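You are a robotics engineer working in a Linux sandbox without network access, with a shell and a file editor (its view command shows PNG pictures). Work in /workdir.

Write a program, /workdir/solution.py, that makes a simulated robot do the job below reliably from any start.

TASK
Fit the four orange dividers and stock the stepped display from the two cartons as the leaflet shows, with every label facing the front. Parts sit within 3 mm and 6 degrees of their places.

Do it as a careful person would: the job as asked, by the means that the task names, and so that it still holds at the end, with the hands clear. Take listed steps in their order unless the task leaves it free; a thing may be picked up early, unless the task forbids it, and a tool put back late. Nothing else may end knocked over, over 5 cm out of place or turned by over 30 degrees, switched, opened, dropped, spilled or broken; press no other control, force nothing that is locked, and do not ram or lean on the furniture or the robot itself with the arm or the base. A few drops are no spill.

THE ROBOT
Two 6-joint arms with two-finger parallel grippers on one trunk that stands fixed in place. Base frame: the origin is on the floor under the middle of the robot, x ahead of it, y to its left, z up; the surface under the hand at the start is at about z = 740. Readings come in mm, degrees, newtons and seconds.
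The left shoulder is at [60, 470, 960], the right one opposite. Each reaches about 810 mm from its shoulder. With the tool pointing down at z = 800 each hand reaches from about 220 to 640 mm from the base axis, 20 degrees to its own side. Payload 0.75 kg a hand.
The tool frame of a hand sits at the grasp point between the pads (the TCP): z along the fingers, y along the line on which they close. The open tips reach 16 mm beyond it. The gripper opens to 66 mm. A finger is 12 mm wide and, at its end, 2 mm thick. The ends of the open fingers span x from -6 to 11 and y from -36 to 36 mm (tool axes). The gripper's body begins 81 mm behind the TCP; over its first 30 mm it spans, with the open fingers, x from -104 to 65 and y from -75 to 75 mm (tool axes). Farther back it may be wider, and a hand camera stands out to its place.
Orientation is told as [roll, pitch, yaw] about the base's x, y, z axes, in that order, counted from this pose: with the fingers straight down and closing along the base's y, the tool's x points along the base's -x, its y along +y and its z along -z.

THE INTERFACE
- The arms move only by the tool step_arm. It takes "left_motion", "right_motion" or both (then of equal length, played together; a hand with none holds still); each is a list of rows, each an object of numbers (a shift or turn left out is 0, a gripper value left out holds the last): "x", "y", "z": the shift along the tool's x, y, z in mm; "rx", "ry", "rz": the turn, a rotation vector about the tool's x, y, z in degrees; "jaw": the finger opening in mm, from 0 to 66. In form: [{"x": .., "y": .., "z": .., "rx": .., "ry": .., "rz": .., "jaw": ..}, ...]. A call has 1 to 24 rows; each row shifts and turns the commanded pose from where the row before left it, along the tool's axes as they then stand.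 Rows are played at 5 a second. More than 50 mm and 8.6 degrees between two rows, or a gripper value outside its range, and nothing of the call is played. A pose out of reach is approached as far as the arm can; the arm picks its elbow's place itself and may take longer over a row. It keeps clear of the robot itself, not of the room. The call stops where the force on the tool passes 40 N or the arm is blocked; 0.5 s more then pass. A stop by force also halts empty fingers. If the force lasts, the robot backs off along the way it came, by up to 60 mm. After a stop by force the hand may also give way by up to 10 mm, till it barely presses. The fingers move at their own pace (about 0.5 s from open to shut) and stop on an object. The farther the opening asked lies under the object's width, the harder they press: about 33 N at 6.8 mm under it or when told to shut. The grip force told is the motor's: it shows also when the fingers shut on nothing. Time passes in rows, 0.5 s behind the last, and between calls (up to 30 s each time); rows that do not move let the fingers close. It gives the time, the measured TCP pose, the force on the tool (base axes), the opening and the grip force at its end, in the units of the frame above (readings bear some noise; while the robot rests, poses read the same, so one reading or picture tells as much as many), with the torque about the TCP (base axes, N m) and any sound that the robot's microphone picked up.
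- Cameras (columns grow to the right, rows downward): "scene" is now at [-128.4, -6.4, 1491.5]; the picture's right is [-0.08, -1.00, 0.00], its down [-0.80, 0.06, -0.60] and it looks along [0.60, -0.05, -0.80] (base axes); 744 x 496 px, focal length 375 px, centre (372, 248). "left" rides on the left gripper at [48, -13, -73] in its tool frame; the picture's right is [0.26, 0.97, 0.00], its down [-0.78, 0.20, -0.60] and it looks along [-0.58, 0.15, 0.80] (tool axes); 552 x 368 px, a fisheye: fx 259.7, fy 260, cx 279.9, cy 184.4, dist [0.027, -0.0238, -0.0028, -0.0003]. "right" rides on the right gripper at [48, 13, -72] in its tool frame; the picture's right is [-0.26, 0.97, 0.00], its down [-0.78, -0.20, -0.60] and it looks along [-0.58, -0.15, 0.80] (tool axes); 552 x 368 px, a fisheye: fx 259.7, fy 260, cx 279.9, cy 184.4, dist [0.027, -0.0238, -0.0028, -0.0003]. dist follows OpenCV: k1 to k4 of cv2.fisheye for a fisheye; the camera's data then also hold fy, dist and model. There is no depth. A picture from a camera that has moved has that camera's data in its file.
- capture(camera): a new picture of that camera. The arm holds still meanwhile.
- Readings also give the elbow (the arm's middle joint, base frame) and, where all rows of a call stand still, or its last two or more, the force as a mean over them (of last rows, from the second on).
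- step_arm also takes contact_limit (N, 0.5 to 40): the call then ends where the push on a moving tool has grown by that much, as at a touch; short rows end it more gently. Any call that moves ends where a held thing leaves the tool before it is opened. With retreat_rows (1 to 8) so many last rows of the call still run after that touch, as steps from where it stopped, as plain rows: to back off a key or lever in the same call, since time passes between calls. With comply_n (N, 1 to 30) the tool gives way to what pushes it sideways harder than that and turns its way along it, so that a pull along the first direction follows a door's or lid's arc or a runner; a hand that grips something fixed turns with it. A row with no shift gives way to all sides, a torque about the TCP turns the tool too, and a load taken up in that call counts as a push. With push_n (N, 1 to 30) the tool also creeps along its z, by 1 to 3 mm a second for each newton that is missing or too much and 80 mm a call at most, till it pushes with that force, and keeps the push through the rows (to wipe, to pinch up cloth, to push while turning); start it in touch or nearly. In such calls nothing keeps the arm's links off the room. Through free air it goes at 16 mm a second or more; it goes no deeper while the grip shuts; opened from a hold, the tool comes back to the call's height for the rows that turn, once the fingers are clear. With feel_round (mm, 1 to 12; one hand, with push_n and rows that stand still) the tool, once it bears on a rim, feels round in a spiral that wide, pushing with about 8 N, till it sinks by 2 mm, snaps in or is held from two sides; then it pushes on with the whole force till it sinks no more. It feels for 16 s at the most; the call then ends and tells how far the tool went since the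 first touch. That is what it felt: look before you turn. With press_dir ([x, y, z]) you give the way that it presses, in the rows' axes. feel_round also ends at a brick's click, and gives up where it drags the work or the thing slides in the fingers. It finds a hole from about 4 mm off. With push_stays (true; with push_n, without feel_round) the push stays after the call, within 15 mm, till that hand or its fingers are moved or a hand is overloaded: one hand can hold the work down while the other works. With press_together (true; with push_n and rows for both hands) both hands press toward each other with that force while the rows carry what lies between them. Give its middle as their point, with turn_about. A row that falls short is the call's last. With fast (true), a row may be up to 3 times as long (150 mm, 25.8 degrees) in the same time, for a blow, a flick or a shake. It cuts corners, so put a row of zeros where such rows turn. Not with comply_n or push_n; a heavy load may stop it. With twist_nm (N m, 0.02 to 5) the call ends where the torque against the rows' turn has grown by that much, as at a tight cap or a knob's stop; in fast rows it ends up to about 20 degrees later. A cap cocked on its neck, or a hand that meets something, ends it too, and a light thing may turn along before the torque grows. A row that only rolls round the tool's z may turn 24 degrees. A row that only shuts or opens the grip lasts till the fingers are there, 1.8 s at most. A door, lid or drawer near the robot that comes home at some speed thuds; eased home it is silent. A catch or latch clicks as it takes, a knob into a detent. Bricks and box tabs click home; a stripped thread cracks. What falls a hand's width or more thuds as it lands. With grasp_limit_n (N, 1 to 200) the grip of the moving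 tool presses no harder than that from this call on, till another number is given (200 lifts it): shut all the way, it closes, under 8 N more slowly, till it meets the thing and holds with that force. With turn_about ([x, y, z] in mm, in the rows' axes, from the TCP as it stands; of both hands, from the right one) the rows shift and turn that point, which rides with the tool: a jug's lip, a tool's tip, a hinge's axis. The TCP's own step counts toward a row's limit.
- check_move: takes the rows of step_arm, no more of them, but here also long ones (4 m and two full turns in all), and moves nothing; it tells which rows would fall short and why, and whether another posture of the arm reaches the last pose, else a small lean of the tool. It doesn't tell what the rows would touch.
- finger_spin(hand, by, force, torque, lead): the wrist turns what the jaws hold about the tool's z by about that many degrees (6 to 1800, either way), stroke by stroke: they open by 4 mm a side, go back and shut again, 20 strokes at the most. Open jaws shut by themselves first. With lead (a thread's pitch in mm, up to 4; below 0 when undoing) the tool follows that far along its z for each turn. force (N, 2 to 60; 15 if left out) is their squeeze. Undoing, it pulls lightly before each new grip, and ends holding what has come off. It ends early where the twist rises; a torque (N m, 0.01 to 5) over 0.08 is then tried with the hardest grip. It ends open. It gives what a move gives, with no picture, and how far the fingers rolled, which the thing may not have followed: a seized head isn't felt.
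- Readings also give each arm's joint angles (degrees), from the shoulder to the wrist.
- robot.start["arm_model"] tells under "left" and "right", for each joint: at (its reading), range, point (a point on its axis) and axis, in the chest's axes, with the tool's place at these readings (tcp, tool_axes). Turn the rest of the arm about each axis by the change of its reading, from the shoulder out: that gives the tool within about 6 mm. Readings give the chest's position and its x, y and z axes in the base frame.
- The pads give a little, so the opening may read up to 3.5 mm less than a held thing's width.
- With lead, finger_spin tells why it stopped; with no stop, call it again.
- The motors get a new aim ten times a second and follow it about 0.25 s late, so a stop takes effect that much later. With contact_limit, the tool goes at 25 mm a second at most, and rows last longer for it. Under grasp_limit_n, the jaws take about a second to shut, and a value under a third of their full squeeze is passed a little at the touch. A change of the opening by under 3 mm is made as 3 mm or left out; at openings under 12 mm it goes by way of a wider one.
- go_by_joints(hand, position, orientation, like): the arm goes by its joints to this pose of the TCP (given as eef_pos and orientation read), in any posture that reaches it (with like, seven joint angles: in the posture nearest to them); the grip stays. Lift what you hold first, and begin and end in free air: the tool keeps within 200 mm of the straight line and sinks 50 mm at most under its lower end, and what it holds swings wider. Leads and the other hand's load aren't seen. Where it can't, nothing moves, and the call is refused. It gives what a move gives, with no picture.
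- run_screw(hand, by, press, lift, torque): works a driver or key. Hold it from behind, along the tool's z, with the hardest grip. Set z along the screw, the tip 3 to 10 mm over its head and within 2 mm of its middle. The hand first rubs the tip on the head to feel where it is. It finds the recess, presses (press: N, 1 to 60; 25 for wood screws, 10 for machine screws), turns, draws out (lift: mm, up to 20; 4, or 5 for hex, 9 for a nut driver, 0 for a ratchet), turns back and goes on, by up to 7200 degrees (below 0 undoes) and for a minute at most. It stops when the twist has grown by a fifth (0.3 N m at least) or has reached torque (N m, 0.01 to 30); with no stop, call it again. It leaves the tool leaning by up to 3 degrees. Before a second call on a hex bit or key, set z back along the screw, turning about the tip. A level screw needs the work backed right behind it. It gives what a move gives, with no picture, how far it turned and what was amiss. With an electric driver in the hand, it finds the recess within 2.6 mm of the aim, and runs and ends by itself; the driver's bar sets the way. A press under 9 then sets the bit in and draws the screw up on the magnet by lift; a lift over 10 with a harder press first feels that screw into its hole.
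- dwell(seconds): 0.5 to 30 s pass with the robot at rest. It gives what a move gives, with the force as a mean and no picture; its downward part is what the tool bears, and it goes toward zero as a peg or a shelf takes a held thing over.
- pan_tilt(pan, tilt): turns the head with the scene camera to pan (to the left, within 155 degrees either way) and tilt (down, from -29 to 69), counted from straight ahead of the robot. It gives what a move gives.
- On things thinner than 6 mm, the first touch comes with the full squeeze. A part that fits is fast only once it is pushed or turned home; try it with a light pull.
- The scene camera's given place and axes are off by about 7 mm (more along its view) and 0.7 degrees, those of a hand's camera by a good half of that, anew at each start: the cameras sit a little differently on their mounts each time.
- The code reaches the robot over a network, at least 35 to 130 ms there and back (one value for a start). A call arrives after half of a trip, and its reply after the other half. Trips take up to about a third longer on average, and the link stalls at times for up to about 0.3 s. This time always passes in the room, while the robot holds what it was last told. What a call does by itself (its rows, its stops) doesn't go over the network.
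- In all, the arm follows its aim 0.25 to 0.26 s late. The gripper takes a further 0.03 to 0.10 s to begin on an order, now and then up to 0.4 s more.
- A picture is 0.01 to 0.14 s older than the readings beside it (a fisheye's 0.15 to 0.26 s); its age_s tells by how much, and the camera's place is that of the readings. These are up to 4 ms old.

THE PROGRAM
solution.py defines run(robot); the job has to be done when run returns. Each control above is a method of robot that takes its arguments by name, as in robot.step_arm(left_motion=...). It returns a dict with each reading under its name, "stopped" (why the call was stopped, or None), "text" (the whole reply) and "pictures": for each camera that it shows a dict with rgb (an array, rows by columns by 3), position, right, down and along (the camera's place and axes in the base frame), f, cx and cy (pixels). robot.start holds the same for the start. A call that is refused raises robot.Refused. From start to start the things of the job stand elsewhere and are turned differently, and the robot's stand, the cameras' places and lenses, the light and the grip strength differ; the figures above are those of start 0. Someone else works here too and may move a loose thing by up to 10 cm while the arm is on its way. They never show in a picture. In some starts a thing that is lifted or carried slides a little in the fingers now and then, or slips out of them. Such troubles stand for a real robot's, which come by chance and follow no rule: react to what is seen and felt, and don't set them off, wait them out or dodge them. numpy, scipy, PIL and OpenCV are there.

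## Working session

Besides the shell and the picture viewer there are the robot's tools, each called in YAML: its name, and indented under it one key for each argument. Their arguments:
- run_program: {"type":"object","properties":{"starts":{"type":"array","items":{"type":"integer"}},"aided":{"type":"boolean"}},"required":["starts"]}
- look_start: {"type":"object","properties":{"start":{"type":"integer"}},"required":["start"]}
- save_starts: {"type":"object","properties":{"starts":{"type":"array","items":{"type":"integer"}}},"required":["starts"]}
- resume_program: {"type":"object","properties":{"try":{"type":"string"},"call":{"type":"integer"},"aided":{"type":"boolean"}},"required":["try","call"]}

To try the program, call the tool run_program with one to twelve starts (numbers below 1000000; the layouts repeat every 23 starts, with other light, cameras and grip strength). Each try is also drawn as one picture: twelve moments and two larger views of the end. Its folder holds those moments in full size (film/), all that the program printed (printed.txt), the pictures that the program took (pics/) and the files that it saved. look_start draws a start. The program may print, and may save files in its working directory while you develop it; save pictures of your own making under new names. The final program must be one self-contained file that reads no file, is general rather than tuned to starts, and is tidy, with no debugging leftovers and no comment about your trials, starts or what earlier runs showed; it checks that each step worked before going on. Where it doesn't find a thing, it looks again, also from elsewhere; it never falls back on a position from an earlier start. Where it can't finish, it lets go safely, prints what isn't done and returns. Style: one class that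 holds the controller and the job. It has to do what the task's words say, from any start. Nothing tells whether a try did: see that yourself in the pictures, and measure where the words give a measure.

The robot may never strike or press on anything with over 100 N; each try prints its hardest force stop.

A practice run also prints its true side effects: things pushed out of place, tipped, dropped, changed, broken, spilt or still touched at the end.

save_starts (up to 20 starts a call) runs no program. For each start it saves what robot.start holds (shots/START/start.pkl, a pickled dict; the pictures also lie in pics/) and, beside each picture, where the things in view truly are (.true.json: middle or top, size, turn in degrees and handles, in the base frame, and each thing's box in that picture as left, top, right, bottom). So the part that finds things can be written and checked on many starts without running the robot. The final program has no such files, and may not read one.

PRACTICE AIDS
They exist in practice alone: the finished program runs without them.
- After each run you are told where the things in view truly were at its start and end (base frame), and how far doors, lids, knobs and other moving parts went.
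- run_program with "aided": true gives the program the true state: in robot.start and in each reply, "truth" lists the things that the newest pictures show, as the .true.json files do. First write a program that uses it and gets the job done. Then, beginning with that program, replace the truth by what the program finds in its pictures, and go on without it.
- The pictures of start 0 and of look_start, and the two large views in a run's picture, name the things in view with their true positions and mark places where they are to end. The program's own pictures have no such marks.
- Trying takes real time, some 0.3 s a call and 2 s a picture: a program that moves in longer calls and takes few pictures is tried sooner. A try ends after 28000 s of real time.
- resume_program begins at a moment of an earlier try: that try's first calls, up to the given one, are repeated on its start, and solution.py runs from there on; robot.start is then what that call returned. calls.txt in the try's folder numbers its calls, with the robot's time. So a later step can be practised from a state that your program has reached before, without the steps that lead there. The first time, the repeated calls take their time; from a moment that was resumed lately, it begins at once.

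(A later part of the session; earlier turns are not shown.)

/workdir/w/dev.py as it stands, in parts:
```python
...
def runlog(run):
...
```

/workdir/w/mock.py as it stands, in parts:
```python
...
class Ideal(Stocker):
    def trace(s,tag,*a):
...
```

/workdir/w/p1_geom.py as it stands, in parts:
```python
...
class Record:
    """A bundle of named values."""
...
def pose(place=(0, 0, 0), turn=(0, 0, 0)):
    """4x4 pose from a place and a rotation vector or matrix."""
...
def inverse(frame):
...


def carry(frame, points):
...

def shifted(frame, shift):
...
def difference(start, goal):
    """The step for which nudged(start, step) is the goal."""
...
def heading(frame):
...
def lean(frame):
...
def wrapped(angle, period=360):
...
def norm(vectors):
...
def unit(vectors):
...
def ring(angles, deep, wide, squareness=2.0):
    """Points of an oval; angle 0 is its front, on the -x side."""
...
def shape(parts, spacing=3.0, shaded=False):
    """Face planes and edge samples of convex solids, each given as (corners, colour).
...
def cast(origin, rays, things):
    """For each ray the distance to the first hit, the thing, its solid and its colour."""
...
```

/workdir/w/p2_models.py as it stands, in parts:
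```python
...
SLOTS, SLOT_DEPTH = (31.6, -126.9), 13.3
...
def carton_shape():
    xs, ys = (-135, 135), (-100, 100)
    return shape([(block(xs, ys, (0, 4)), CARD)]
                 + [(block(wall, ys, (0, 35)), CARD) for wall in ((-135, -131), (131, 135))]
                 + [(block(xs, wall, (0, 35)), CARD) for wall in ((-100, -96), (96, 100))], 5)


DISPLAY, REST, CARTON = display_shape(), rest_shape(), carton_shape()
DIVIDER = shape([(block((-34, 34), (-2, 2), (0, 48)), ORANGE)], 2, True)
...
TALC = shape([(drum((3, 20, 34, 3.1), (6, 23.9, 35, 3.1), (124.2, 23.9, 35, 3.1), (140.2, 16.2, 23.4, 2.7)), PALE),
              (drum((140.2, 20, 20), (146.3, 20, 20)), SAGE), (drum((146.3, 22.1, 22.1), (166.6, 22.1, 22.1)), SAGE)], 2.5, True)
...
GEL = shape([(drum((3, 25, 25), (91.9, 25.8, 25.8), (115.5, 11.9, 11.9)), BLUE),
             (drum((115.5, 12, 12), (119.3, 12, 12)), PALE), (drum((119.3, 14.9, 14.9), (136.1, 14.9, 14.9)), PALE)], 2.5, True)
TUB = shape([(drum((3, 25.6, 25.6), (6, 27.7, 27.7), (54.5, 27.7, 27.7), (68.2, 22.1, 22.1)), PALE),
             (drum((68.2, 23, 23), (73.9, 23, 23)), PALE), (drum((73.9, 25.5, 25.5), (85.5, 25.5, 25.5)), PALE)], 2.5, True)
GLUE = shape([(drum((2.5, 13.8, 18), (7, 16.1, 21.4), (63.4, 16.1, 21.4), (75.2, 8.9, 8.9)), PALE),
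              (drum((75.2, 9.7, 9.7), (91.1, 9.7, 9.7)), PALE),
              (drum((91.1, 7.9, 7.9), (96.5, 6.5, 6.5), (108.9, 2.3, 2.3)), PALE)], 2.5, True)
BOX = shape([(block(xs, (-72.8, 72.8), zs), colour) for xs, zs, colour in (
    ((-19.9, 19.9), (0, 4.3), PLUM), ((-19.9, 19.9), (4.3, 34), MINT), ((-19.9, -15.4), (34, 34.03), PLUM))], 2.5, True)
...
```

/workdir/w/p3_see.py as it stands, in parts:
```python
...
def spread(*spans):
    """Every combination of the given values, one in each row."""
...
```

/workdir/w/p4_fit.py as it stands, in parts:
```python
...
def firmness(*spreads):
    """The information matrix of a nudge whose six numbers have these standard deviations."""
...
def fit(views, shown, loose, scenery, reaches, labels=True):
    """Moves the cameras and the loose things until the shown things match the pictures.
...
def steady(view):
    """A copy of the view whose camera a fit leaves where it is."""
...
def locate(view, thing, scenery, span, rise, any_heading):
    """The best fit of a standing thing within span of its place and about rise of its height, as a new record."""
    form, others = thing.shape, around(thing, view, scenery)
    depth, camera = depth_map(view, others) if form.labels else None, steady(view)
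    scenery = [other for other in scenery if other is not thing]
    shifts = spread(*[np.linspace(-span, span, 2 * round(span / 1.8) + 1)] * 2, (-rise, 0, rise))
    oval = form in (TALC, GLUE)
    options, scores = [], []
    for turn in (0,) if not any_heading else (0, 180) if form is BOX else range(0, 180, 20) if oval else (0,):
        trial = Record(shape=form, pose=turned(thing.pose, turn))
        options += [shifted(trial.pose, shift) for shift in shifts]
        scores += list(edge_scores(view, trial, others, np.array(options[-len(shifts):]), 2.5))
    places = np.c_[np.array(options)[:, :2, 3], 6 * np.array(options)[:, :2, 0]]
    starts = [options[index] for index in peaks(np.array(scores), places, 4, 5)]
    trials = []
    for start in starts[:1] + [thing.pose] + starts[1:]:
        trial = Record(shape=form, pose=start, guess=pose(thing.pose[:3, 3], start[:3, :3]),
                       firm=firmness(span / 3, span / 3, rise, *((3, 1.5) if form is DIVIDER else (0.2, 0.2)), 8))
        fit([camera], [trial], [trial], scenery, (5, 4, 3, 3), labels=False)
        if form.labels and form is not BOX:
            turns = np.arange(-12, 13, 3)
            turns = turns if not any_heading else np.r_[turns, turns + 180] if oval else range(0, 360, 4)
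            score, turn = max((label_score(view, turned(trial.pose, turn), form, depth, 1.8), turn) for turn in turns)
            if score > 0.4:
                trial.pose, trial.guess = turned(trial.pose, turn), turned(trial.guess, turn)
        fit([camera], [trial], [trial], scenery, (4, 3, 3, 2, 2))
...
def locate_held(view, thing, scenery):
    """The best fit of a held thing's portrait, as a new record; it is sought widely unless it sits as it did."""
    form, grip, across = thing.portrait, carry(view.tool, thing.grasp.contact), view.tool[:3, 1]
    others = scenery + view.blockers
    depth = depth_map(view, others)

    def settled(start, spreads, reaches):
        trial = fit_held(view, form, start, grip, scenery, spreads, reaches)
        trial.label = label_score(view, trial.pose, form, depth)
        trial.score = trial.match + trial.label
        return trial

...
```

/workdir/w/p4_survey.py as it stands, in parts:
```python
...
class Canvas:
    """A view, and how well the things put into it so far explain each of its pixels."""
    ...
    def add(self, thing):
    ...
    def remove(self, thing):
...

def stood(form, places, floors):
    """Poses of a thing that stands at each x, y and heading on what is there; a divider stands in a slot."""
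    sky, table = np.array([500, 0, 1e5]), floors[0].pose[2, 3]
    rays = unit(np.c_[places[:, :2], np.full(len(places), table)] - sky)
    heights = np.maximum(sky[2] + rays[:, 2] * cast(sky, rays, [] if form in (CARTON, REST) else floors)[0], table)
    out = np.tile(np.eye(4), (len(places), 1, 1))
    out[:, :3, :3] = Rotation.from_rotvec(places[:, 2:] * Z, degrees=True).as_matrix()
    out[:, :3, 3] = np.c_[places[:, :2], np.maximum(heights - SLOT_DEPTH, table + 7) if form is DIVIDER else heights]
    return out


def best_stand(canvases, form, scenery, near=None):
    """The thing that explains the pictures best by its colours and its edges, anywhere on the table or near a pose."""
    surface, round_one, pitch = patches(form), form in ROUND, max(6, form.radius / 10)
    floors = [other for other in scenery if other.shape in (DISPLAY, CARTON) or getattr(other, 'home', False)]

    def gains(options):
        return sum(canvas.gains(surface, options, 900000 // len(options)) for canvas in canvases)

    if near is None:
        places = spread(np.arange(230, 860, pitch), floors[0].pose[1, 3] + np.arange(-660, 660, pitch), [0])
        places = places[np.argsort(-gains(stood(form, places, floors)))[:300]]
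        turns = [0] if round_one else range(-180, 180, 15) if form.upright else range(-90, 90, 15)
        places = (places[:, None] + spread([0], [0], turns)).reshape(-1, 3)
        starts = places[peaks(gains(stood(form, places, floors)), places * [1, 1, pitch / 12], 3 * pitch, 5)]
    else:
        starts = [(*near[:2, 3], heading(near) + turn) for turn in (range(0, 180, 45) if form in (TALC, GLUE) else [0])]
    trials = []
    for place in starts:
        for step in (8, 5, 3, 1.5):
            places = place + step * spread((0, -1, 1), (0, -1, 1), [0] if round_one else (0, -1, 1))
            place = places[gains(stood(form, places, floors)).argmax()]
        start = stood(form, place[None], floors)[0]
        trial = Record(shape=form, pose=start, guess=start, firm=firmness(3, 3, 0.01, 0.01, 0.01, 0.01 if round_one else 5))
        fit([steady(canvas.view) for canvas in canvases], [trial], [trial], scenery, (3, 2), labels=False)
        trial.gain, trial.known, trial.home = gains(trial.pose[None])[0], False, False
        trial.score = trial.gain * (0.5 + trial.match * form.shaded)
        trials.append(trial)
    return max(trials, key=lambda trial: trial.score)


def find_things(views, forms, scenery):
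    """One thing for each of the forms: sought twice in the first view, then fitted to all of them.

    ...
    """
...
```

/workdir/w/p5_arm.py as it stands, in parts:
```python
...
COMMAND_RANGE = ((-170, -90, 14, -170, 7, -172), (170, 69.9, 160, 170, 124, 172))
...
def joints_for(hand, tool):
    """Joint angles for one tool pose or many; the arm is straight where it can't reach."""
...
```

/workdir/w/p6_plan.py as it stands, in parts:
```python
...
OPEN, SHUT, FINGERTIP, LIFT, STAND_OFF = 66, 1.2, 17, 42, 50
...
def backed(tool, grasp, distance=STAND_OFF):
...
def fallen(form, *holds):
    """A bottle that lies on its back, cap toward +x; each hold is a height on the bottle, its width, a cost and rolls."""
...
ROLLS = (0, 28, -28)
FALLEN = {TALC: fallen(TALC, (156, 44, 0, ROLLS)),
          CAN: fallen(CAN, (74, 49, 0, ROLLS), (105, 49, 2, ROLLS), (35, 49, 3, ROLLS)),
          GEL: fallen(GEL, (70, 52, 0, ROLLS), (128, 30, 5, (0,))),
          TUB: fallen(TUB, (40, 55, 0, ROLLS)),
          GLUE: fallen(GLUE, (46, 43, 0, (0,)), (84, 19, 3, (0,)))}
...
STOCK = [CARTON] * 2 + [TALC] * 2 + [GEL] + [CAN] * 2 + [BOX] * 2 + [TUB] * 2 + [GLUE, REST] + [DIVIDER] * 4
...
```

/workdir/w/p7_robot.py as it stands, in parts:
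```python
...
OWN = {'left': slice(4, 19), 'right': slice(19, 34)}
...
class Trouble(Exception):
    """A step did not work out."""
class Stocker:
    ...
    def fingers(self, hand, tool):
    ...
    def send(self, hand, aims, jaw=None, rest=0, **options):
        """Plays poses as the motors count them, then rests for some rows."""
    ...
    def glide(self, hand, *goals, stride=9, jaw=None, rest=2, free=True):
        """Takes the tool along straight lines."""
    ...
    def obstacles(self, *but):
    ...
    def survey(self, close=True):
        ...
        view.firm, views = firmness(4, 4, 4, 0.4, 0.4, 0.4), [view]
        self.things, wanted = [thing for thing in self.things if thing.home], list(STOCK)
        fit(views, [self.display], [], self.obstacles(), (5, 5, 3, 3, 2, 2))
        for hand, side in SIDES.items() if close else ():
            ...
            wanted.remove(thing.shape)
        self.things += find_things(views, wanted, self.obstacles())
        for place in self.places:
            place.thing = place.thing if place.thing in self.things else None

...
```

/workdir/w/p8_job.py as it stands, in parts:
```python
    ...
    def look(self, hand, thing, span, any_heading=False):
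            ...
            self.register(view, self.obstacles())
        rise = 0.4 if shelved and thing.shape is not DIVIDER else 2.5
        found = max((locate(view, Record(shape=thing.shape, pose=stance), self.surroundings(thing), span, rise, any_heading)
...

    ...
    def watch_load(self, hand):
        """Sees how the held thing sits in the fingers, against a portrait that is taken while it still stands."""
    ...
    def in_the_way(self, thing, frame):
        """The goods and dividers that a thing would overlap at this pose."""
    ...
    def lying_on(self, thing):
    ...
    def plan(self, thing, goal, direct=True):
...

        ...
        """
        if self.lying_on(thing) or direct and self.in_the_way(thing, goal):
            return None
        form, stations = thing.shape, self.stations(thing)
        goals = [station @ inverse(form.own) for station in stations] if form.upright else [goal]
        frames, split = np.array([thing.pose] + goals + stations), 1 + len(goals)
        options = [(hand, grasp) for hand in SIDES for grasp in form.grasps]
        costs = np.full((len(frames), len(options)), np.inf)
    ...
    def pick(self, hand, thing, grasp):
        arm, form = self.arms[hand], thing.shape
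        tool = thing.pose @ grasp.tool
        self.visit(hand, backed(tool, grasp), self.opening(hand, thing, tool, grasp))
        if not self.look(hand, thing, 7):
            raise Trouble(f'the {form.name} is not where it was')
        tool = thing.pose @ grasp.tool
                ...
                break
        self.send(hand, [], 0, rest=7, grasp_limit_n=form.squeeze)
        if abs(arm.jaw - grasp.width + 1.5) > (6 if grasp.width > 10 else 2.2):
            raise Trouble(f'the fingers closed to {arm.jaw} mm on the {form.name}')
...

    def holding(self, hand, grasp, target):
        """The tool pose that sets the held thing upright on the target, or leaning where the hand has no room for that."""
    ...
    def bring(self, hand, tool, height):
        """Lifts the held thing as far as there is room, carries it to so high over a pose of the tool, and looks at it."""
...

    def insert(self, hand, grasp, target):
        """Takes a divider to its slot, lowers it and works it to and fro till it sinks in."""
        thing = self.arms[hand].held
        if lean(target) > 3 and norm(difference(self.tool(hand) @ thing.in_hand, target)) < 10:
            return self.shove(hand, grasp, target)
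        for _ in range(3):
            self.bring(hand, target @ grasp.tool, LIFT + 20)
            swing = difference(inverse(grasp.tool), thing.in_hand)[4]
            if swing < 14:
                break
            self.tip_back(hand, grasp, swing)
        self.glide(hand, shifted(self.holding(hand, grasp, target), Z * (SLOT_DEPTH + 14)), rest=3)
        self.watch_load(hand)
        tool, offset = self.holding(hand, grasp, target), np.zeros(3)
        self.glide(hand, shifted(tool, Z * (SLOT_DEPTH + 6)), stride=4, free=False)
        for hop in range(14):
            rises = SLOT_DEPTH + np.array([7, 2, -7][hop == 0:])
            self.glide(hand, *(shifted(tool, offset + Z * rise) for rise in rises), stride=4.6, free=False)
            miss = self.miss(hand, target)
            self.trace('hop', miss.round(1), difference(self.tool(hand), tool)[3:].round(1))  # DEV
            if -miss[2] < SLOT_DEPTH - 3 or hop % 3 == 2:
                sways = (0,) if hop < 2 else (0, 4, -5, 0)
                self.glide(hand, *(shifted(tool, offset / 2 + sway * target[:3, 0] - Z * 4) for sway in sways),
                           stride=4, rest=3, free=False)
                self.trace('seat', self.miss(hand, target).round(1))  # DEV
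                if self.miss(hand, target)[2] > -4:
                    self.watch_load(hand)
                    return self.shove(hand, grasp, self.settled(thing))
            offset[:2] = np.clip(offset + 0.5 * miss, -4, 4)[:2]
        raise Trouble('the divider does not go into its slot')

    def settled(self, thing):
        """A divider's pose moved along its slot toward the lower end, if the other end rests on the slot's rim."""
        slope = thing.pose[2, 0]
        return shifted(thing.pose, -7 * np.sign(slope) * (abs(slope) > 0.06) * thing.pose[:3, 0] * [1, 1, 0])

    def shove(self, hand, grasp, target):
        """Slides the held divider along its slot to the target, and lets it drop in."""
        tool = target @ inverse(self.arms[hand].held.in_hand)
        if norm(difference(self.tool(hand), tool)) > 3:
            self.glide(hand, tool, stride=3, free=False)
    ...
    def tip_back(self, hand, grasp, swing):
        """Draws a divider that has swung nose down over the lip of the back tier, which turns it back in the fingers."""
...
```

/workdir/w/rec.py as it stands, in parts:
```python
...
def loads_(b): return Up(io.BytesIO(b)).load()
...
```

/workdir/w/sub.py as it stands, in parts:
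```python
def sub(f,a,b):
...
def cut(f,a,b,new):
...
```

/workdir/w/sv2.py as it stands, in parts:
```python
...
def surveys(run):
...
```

```bash
cd /workdir/w; export OMP_NUM_THREADS=1 OPENBLAS_NUM_THREADS=1; cat > ct.py <<'E'
from sv2 import *
import dev
SH=shape(CARTON.parts,5,True); res={}
for run in sys.argv[1:]:
    n,s,views,w,_=next(surveys(run)); L=runlog(run); k=min(k for k in L['states'] if k>n+5); s.things=loads_(L['states'][k])['things']; tr={}
    for _,a,r in L['log'][:k]:
        for t in r.get('truth') or []:
            if 'carton' in t['name'] or 'gel' in t['name'] or 'toothp' in t['name']: tr[t['name'],tuple(t['centre'])]=t
    for t in tr.values():
        if 'carton' not in t['name']: continue
        c=min((o for o in s.things if o.shape is CARTON),key=lambda o:norm(o.pose[:2,3]-t['centre'][:2]))
        near=[(u,min((o for o in s.things if o.shape in(GEL,BOX)),key=lambda o:norm(o.pose[:2,3]-u['centre'][:2]))) for u in tr.values() if 'carton' not in u['name'] and norm(np.subtract(u['centre'],t['centre'])[:2])<120]
        e=np.mean([o.pose[:2,3]-u['centre'][:2] for u,o in near],0)
        for name,form,reaches,fm in (('old',CARTON,(),3),('plain',CARTON,(8,8,6,4,3,2),8),('shaded',SH,(8,8,6,4,3,2),8),('shaded-narrow',SH,(5,4,3,3,2),8)):
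            tri=Record(shape=form,pose=c.pose,guess=c.pose,firm=firmness(fm,fm,.01,.01,.01,5))
            if reaches: fit([steady(v) for v in views],[tri],[tri],s.obstacles(c),reaches,labels=False)
            res.setdefault(name,[]).append([*(tri.pose[:2,3]-t['centre'][:2]-e),wrapped(heading(tri.pose)-t['yaw']-90,180),getattr(tri,'match',0)])
for k,v in res.items(): v=np.array(v); print(k,'mean',v.mean(0),'sd',v.std(0),'max',np.abs(v).max(0))
E
(python3 ct.py 022_start30 022_start41 023_start29 023_start31 023_start33 023_start36 > d0.txt 2>&1 & python3 ct.py 025_start116 025_start118 025_start119 025_start124 025_start131 023_start40 > d1.txt 2>&1; wait); cat d0.txt d1.txt
```

```text
Traceback (most recent call last):
  File "/workdir/w/ct.py", line 5, in <module>
    n,s,views,w,_=next(surveys(run)); L=runlog(run); k=min(k for k in L['states'] if k>n+5); s.things=loads_(L['states'][k])['things']; tr={}
                  ~~~~^^^^^^^^^^^^^^
  File "/workdir/w/sv2.py", line 14, in surveys
    v=make_view(p); v.pose=v.guess=s.display.pose@s.head; v.firm=firmness(4,4,4,.4,.4,.4); fit([v],[s.display],[],s.obstacles(),(5,5,3,3,2,2))
                                                  ^^^^^^
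AttributeError: 'Stocker' object has no attribute 'head'
old mean [-1.76  0.09  1.35  0.  ] sd [4.01 3.8  1.53 0.  ] max [7.04 7.45 3.37 0.  ]
plain mean [ 1.09 -1.12  0.51  0.25] sd [2.28 3.31 0.71 0.1 ] max [5.03 7.76 1.98 0.42]
shaded mean [ 1.24 -0.43  0.74  0.39] sd [1.7  1.91 0.91 0.06] max [4.58 4.39 2.72 0.55]
shaded-narrow mean [-0.71 -0.13  1.04  0.35] sd [3.34 2.83 1.21 0.03] max [6.15 5.53 3.01 0.41]
```

```bash
cd /workdir/w; python3 - <<'E'
import glob,re,numpy as np,collections
H=collections.Counter(); fin=[]; first=[]
for f in sorted(glob.glob('/workdir/runs/02[2358]*/trace.txt')):
    T=open(f).read()
    for leg in re.split(r'\n#\d+ leg ',T)[1:]:
        if not leg.startswith('divider') or 'seat' not in leg: continue
        leg=leg.split('look divider')[1]
        hops=[np.array(x.split(),float) for x in re.findall(r'hop \[(.*?)\]',leg)]; H[len(hops)]+=1
        seats=[np.array(x.split(),float) for x in re.findall(r'seat \[(.*?)\]',leg)]
        mv=re.findall(r'moved \[(.*?)\]',leg); last=np.array(mv[-1].split(),float) if mv else np.zeros(6)
        if seats: fin.append([*seats[-1],last[1],last[2]])
        for h in hops: first.append(h)
        if len(hops)>5: print(f.split('/')[3],[tuple(h.tolist()) for h in hops])
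print(sorted(H.items())); fin=np.array(fin); np.set_printoptions(precision=1,suppress=True,linewidth=150)
print(np.percentile(fin,[0,1,5,50,95,99,100],axis=0)); print(np.histogram(np.array(first)[:,2],np.arange(-20,4,1.5)))
E
```

```text
022_start37 [(-2.0, 0.9, -10.0), (-1.4, 1.1, -9.4), (0.0, -1.9, -11.6), (0.2, -1.8, -11.6), (0.2, -1.5, -11.4), (-0.5, 2.4, -7.8)]
[(1, 52), (2, 54), (3, 25), (4, 9), (6, 1)]
[[ -2.2 -24.4  -3.7  -2.5  -0.8]
 [ -1.9  -1.5  -2.9  -2.5  -0.7]
 [ -1.5  -0.8  -0.8  -2.2  -0.4]
 [ -0.3   0.1   0.6  -0.1   0. ]
 [  0.9   2.1   1.4   1.    0.6]
 [  3.    2.4   3.1   1.3   1. ]
 [ 16.6   6.8   4.8   1.5   1.6]]
(array([ 0,  1,  0,  1, 11, 40, 83, 38, 44, 38, 19,  2,  0,  0,  0]), array([-20. , -18.5, -17. , -15.5, -14. , -12.5, -11. ,  -9.5,  -8. ,  -6.5,  -5. ,  -3.5,  -2. ,  -0.5,   1. ,   2.5]))
```

```bash
cd /workdir/w; export OMP_NUM_THREADS=1 OPENBLAS_NUM_THREADS=1; mkdir -p bak28; cp p[1-8]_*.py bak28/
cat > ed.py <<'E'
from sub import *
cut('p8_job.py','    def insert(','    def settled(','''    def insert(self, hand, grasp, target):
        """Takes a divider to its slot and lets go of it once it is seen to have sunk in, and not beside it."""
        thing = self.arms[hand].held
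        if lean(target) > 3 and norm(difference(self.tool(hand) @ thing.in_hand, target)) < 10:
            return self.shove(hand, grasp, target)
        self.bring(hand, target @ grasp.tool, LIFT + 20)
        for aside in (0, 0, 1.5, -1.5, 0, 2.5, -2.5):
            if self.swung(thing) < 14:
                self.glide(hand, shifted(self.holding(hand, grasp, target), Z * (SLOT_DEPTH + 14)), rest=3)
                self.watch_load(hand)
            if self.swung(thing) >= 14:
                self.tip_back(hand, grasp, self.swung(thing))
                self.bring(hand, target @ grasp.tool, LIFT + 20)
            elif self.sink(hand, grasp, target @ pose(aside * Y)):
                self.watch_load(hand)
                if abs(self.miss(hand, target) @ target[:3, 1]) < 5:
                    return self.shove(hand, grasp, self.settled(thing))
        raise Trouble('the divider does not go into its slot')

    def swung(self, thing):
        """By how many degrees a held divider has swung nose down in the fingers."""
        return difference(inverse(thing.grasp.tool), thing.in_hand)[4]

    def sink(self, hand, grasp, target):
        """Lowers a divider a few times and works it to and fro; tells whether it went down as deep as a slot."""
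        tool, offset = self.holding(hand, grasp, target), np.zeros(3)
        self.glide(hand, shifted(tool, Z * (SLOT_DEPTH + 6)), stride=4, free=False)
        for hop in range(4):
            rises = SLOT_DEPTH + np.array([7, 2, -7][hop == 0:])
            self.glide(hand, *(shifted(tool, offset + Z * rise) for rise in rises), stride=4.6, free=False)
            miss = self.miss(hand, target)
            self.trace('hop', miss.round(1), difference(self.tool(hand), tool)[3:].round(1))  # DEV
            if -miss[2] < SLOT_DEPTH - 3 or hop >= 2 and abs(miss @ target[:3, 1]) < 2:
                sways = (0,) if hop < 2 else (0, 4, -5, 0)
                self.glide(hand, *(shifted(tool, offset / 2 + sway * target[:3, 0] - Z * 4) for sway in sways),
                           stride=4, rest=3, free=False)
                self.trace('seat', self.miss(hand, target).round(1))  # DEV
                if self.miss(hand, target)[2] > -4:
                    return True
            offset[:2] = np.clip(offset + 0.5 * miss, -4, 4)[:2]
        return False

''')
sub('p4_fit.py','''        options, scores = [], []
        for swing in range(-40, 101, 5) if thin else range(-75, 76, 5) if form.upright else range(-20, 21, 4):
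''','''        options, scores, lever = [], [], grip - carry(thing.pose, form.middle) + 3 * Z
        hanging = np.degrees(np.arctan2(np.cross(lever, Z) @ across, lever[2]))
        for swing in np.arange(min(hanging, 0) // 4 - 5, max(hanging, 0) // 4 + 6) * 4:
''')
sub('p4_fit.py','''    """The best fit of a held thing's portrait, as a new record; it is sought widely unless it sits as it did."""
''','''    """The best fit of a held thing's portrait, as a new record.

    Unless it sits as it did, it is also sought lower down, and swung as far as its weight could take it.
    """
''')
sub('p4_fit.py','''firm=firmness(span / 3, span / 3, rise, *((3, 1.5) if form is DIVIDER else (0.2, 0.2)), 8))''','''firm=firmness(span / 3, span / 3, rise, *tilts, 8))''')
sub('p4_fit.py','''    oval = form in (TALC, GLUE)
''','''    oval, tilts = form in (TALC, GLUE), (3, 1.5) if form is DIVIDER else (3, 3) if form.upright else (0.2, 0.2)
''')
sub('p8_job.py','rise = 0.4 if shelved and thing.shape is not DIVIDER else 2.5','rise = 0.4 if shelved and thing.shape.labels else 2.5')
sub('p8_job.py','''        if self.lying_on(thing) or direct and self.in_the_way(thing, goal):
            return None
        form, stations = thing.shape, self.stations(thing)
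''','''        form, stations = thing.shape, self.stations(thing)
        if self.lying_on(thing) or direct and not form.upright and self.in_the_way(thing, goal):
            return None
''')
sub('p8_job.py','''        tool = thing.pose @ grasp.tool
        self.glide(hand, backed(tool, grasp, 0.6''','''        tool = thing.pose @ grasp.tool
        if joints_for(hand, tool)[1] - self.errors[OWN[hand]][1] > COMMAND_RANGE[1][1] + 0.5:
            raise Trouble(f'the {form.name} is out of reach')
        self.glide(hand, backed(tool, grasp, 0.6''')
sub('p8_job.py','''                break
        self.send(hand, [], 0, rest=7''','''                break
        if norm(miss) > 8:
            raise Trouble(f'the fingers do not get round the {form.name}')
        self.send(hand, [], 0, rest=7''')
sub('p2_models.py',"for wall in ((-100, -96), (96, 100))], 5)","for wall in ((-100, -96), (96, 100))], 5, True)")
sub('p6_plan.py','TUB: fallen(TUB, (40, 55, 0, ROLLS)),','TUB: fallen(TUB, (40, 55, 0, ROLLS), (18, 55, 2, ROLLS)),')
cut('p4_survey.py','def stood(','def best_stand(','''def ground(spots, floors):
    """The height of what is under each x and y."""
    sky, table = np.array([500, 0, 1e5]), floors[0].pose[2, 3]
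    rays = unit(np.c_[spots, np.full(len(spots), table)] - sky)
    return np.maximum(sky[2] + rays[:, 2] * cast(sky, rays, floors)[0], table)


def stood(form, places, floors):
    """Poses of a thing at each x, y and heading on what is there; a divider is in a slot, a lying bottle may slope."""
    out, table = np.tile(np.eye(4), (len(places), 1, 1)), floors[0].pose[2, 3]
    heights, slopes = ground(places[:, :2], floors), np.zeros(len(places))
    if form.upright:
        lengths, tilts = np.arange(form.low[0] + 5, form.high[0] - 4, 7), np.array([0, 6, -6, 13, -13, 20, -20])
        spots = places[:, None, :2] - ring(places[:, 2], 1, 1)[:, None] * lengths[:, None] * [1, 1]
        under = ground(spots.reshape(-1, 2), floors).reshape(len(places), 1, -1)
        rests = (under + np.outer(np.tan(np.radians(tilts)), lengths)).max(2)
        heights, slopes = rests.min(1), tilts[rests.argmin(1)]
    out[:, :3, :3] = Rotation.from_euler('ZY', np.c_[places[:, 2], slopes], degrees=True).as_matrix()
    out[:, :3, 3] = np.c_[places[:, :2], np.maximum(heights - SLOT_DEPTH, table + 7) if form is DIVIDER else heights]
    if form in (CARTON, REST):
        out[:, 2, 3] = table
    return out


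''')
sub('p4_survey.py',"* lengths[:, None] * [1, 1]","* lengths[:, None]")
sub('p4_survey.py','''        places = spread(np.arange(230, 860, pitch), floors[0].pose[1, 3] + np.arange(-660, 660, pitch), [0])
''','''        places = spread(np.arange(190, 860, pitch), floors[0].pose[1, 3] + np.arange(-660, 660, pitch),
                        [0, 90] if form.upright else [0])
''')
sub('p4_survey.py','''        trial = Record(shape=form, pose=start, guess=start, firm=firmness(3, 3, 0.01, 0.01, 0.01, 0.01 if round_one else 5))
        fit([steady(canvas.view) for canvas in canvases], [trial], [trial], scenery, (3, 2), labels=False)
''','''        slack, reaches = (8, (8, 8, 6, 4, 3, 2)) if form is CARTON else (3, (3, 2))
        firm = firmness(slack, slack, *[3 if form.upright else 0.01] * 3, 0.01 if round_one else 5)
        trial = Record(shape=form, pose=start, guess=start, firm=firm)
        fit([steady(canvas.view) for canvas in canvases], [trial], [trial], scenery, reaches, labels=False)
''')
cut('p4_survey.py','def find_things(',None,'''def find_things(views, forms, scenery, expected):
    """One thing for each of the forms: sought twice in the first view, then fitted to all of them.

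    Till its own turn comes, each is taken to be where it is expected. A thing that explains little is sought anew
    in all the views, a bottle also lying on its side.
    """
    canvases, found = [Canvas(view, scenery) for view in views], list(expected)
    for canvas in canvases:
        for thing in filter(None, found):
            canvas.add(thing)
    for used, anywhere in ((canvases[:1], True), (canvases[:1], True), (canvases, False)):
        for index, form in enumerate(forms):
            old, found[index] = found[index], None
            others = scenery + [*filter(None, found)]
            for canvas in canvases:
                canvas.remove(old)
            best = best_stand(used, form, others, None if anywhere else old.pose)
            if len(used) > 1 and best.gain < 0.06 * form.radius ** 2 * len(used):
                best = best_stand(used, form, others)
            if len(used) > 1 and best.match < 0.4 and form in FALLEN:
                lying = best_stand(used, FALLEN[form], others)
                best = lying if lying.score > 1.35 * best.score else best
            found[index] = best
            for canvas in canvases:
                canvas.add(best)
    return found
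''')
sub('p7_robot.py','''        self.things, wanted = [thing for thing in self.things if thing.home], list(STOCK)
''','''        before, wanted = [thing for thing in self.things if not thing.home], list(STOCK)
        self.things = [thing for thing in self.things if thing.home]
''')
sub('p7_robot.py','''        self.things += find_things(views, wanted, self.obstacles())
''','''        expected = []
        for form in wanted:
            expected.append(next((thing for thing in before if thing.shape is form and thing not in expected), None))
        self.things += find_things(views, wanted, self.obstacles(), expected)
''')
E
python3 ed.py; grep -n "survey" p7_robot.py | head
```

```text
13:# Views for the survey: x, y to the arm's side, height, azimuth outward, pitch.
292:    def survey(self, close=True):
```

```bash
cd /workdir/w; wc -l p[1-8]_*.py; cat mk.sh; ls
```

```text
   183 p1_geom.py
    97 p2_models.py
    38 p2_sheet.py
    14 p2_tail.py
   156 p3_see.py
   245 p4_fit.py
   166 p4_survey.py
   113 p5_arm.py
    76 p6_plan.py
   329 p7_robot.py
   536 p8_job.py
  1953 total
#!/bin/bash
# usage: mk.sh tail.py  -> ../solution.py
cd /workdir/w; cat p[1-8]_*.py "$@" > ../solution.py; python3 -m py_compile ../solution.py && wc -l ../solution.py
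a.png
armfit.py
b.png
ba2.pkl
ba4a.pkl
ba4b.pkl
ba4g1.6.pkl
ba4g2.2.pkl
bak17
bak20
bak22
bak24
bak25
bak28
base.py
bx.pkl
bx.py
cal.pkl
cala.pkl
calb.pkl
cls.pkl
ct.py
d0.txt
d1.txt
dba.py
dba2.py
dba3.py
dev.py
disp3.py
disp4.py
dry.py
e1.py
e10.py
e11.py
e12.py
e2.py
e3.py
e4.py
e5.py
e6.py
e7.py
e8.py
e9.py
ed.py
ev.pkl
ev.py
evh.py
fd.py
fd2.py
fin.py
fing.pkl
fing.py
fing2.py
geo.py
kin.py
km.py
l1.png
lay.pkl
lay.py
leaf.py
leaf2.py
lookst.py
lookst2.py
lv096.png
lv101.png
lv105.png
ly.py
m0.png
m12.png
m16.png
m4.png
m8.png
mask_left.npy
mask_right.npy
mem.py
mk.sh
mkset.py
mo.py
mock.py
mont.py
neg.py
o.txt
o1.txt
old_p2_models.txt
p.png
p1_geom.py
p2_models.py
p2_sheet.py
p2_tail.py
p3_see.py
p4_fit.py
p4_survey.py
p5_arm.py
p6_plan.py
p7_robot.py
p8_job.py
plot.py
poses005.pkl
prod.pkl
prod.py
rec.py
recal.pkl
recal.py
reg.pkl
reg.py
reg2.pkl
reg2.py
rel.py
relst.py
res.py
resid.py
sagfit.py
scenes.pkl
see.py
see2.py
set
sfm.py
slips.py
sub.py
sv.py
sv2.py
svd.py
svt.py
svtruea.pkl
svtrueb.pkl
t.py
t2.py
tex.py
tr.py
zoom.py
```

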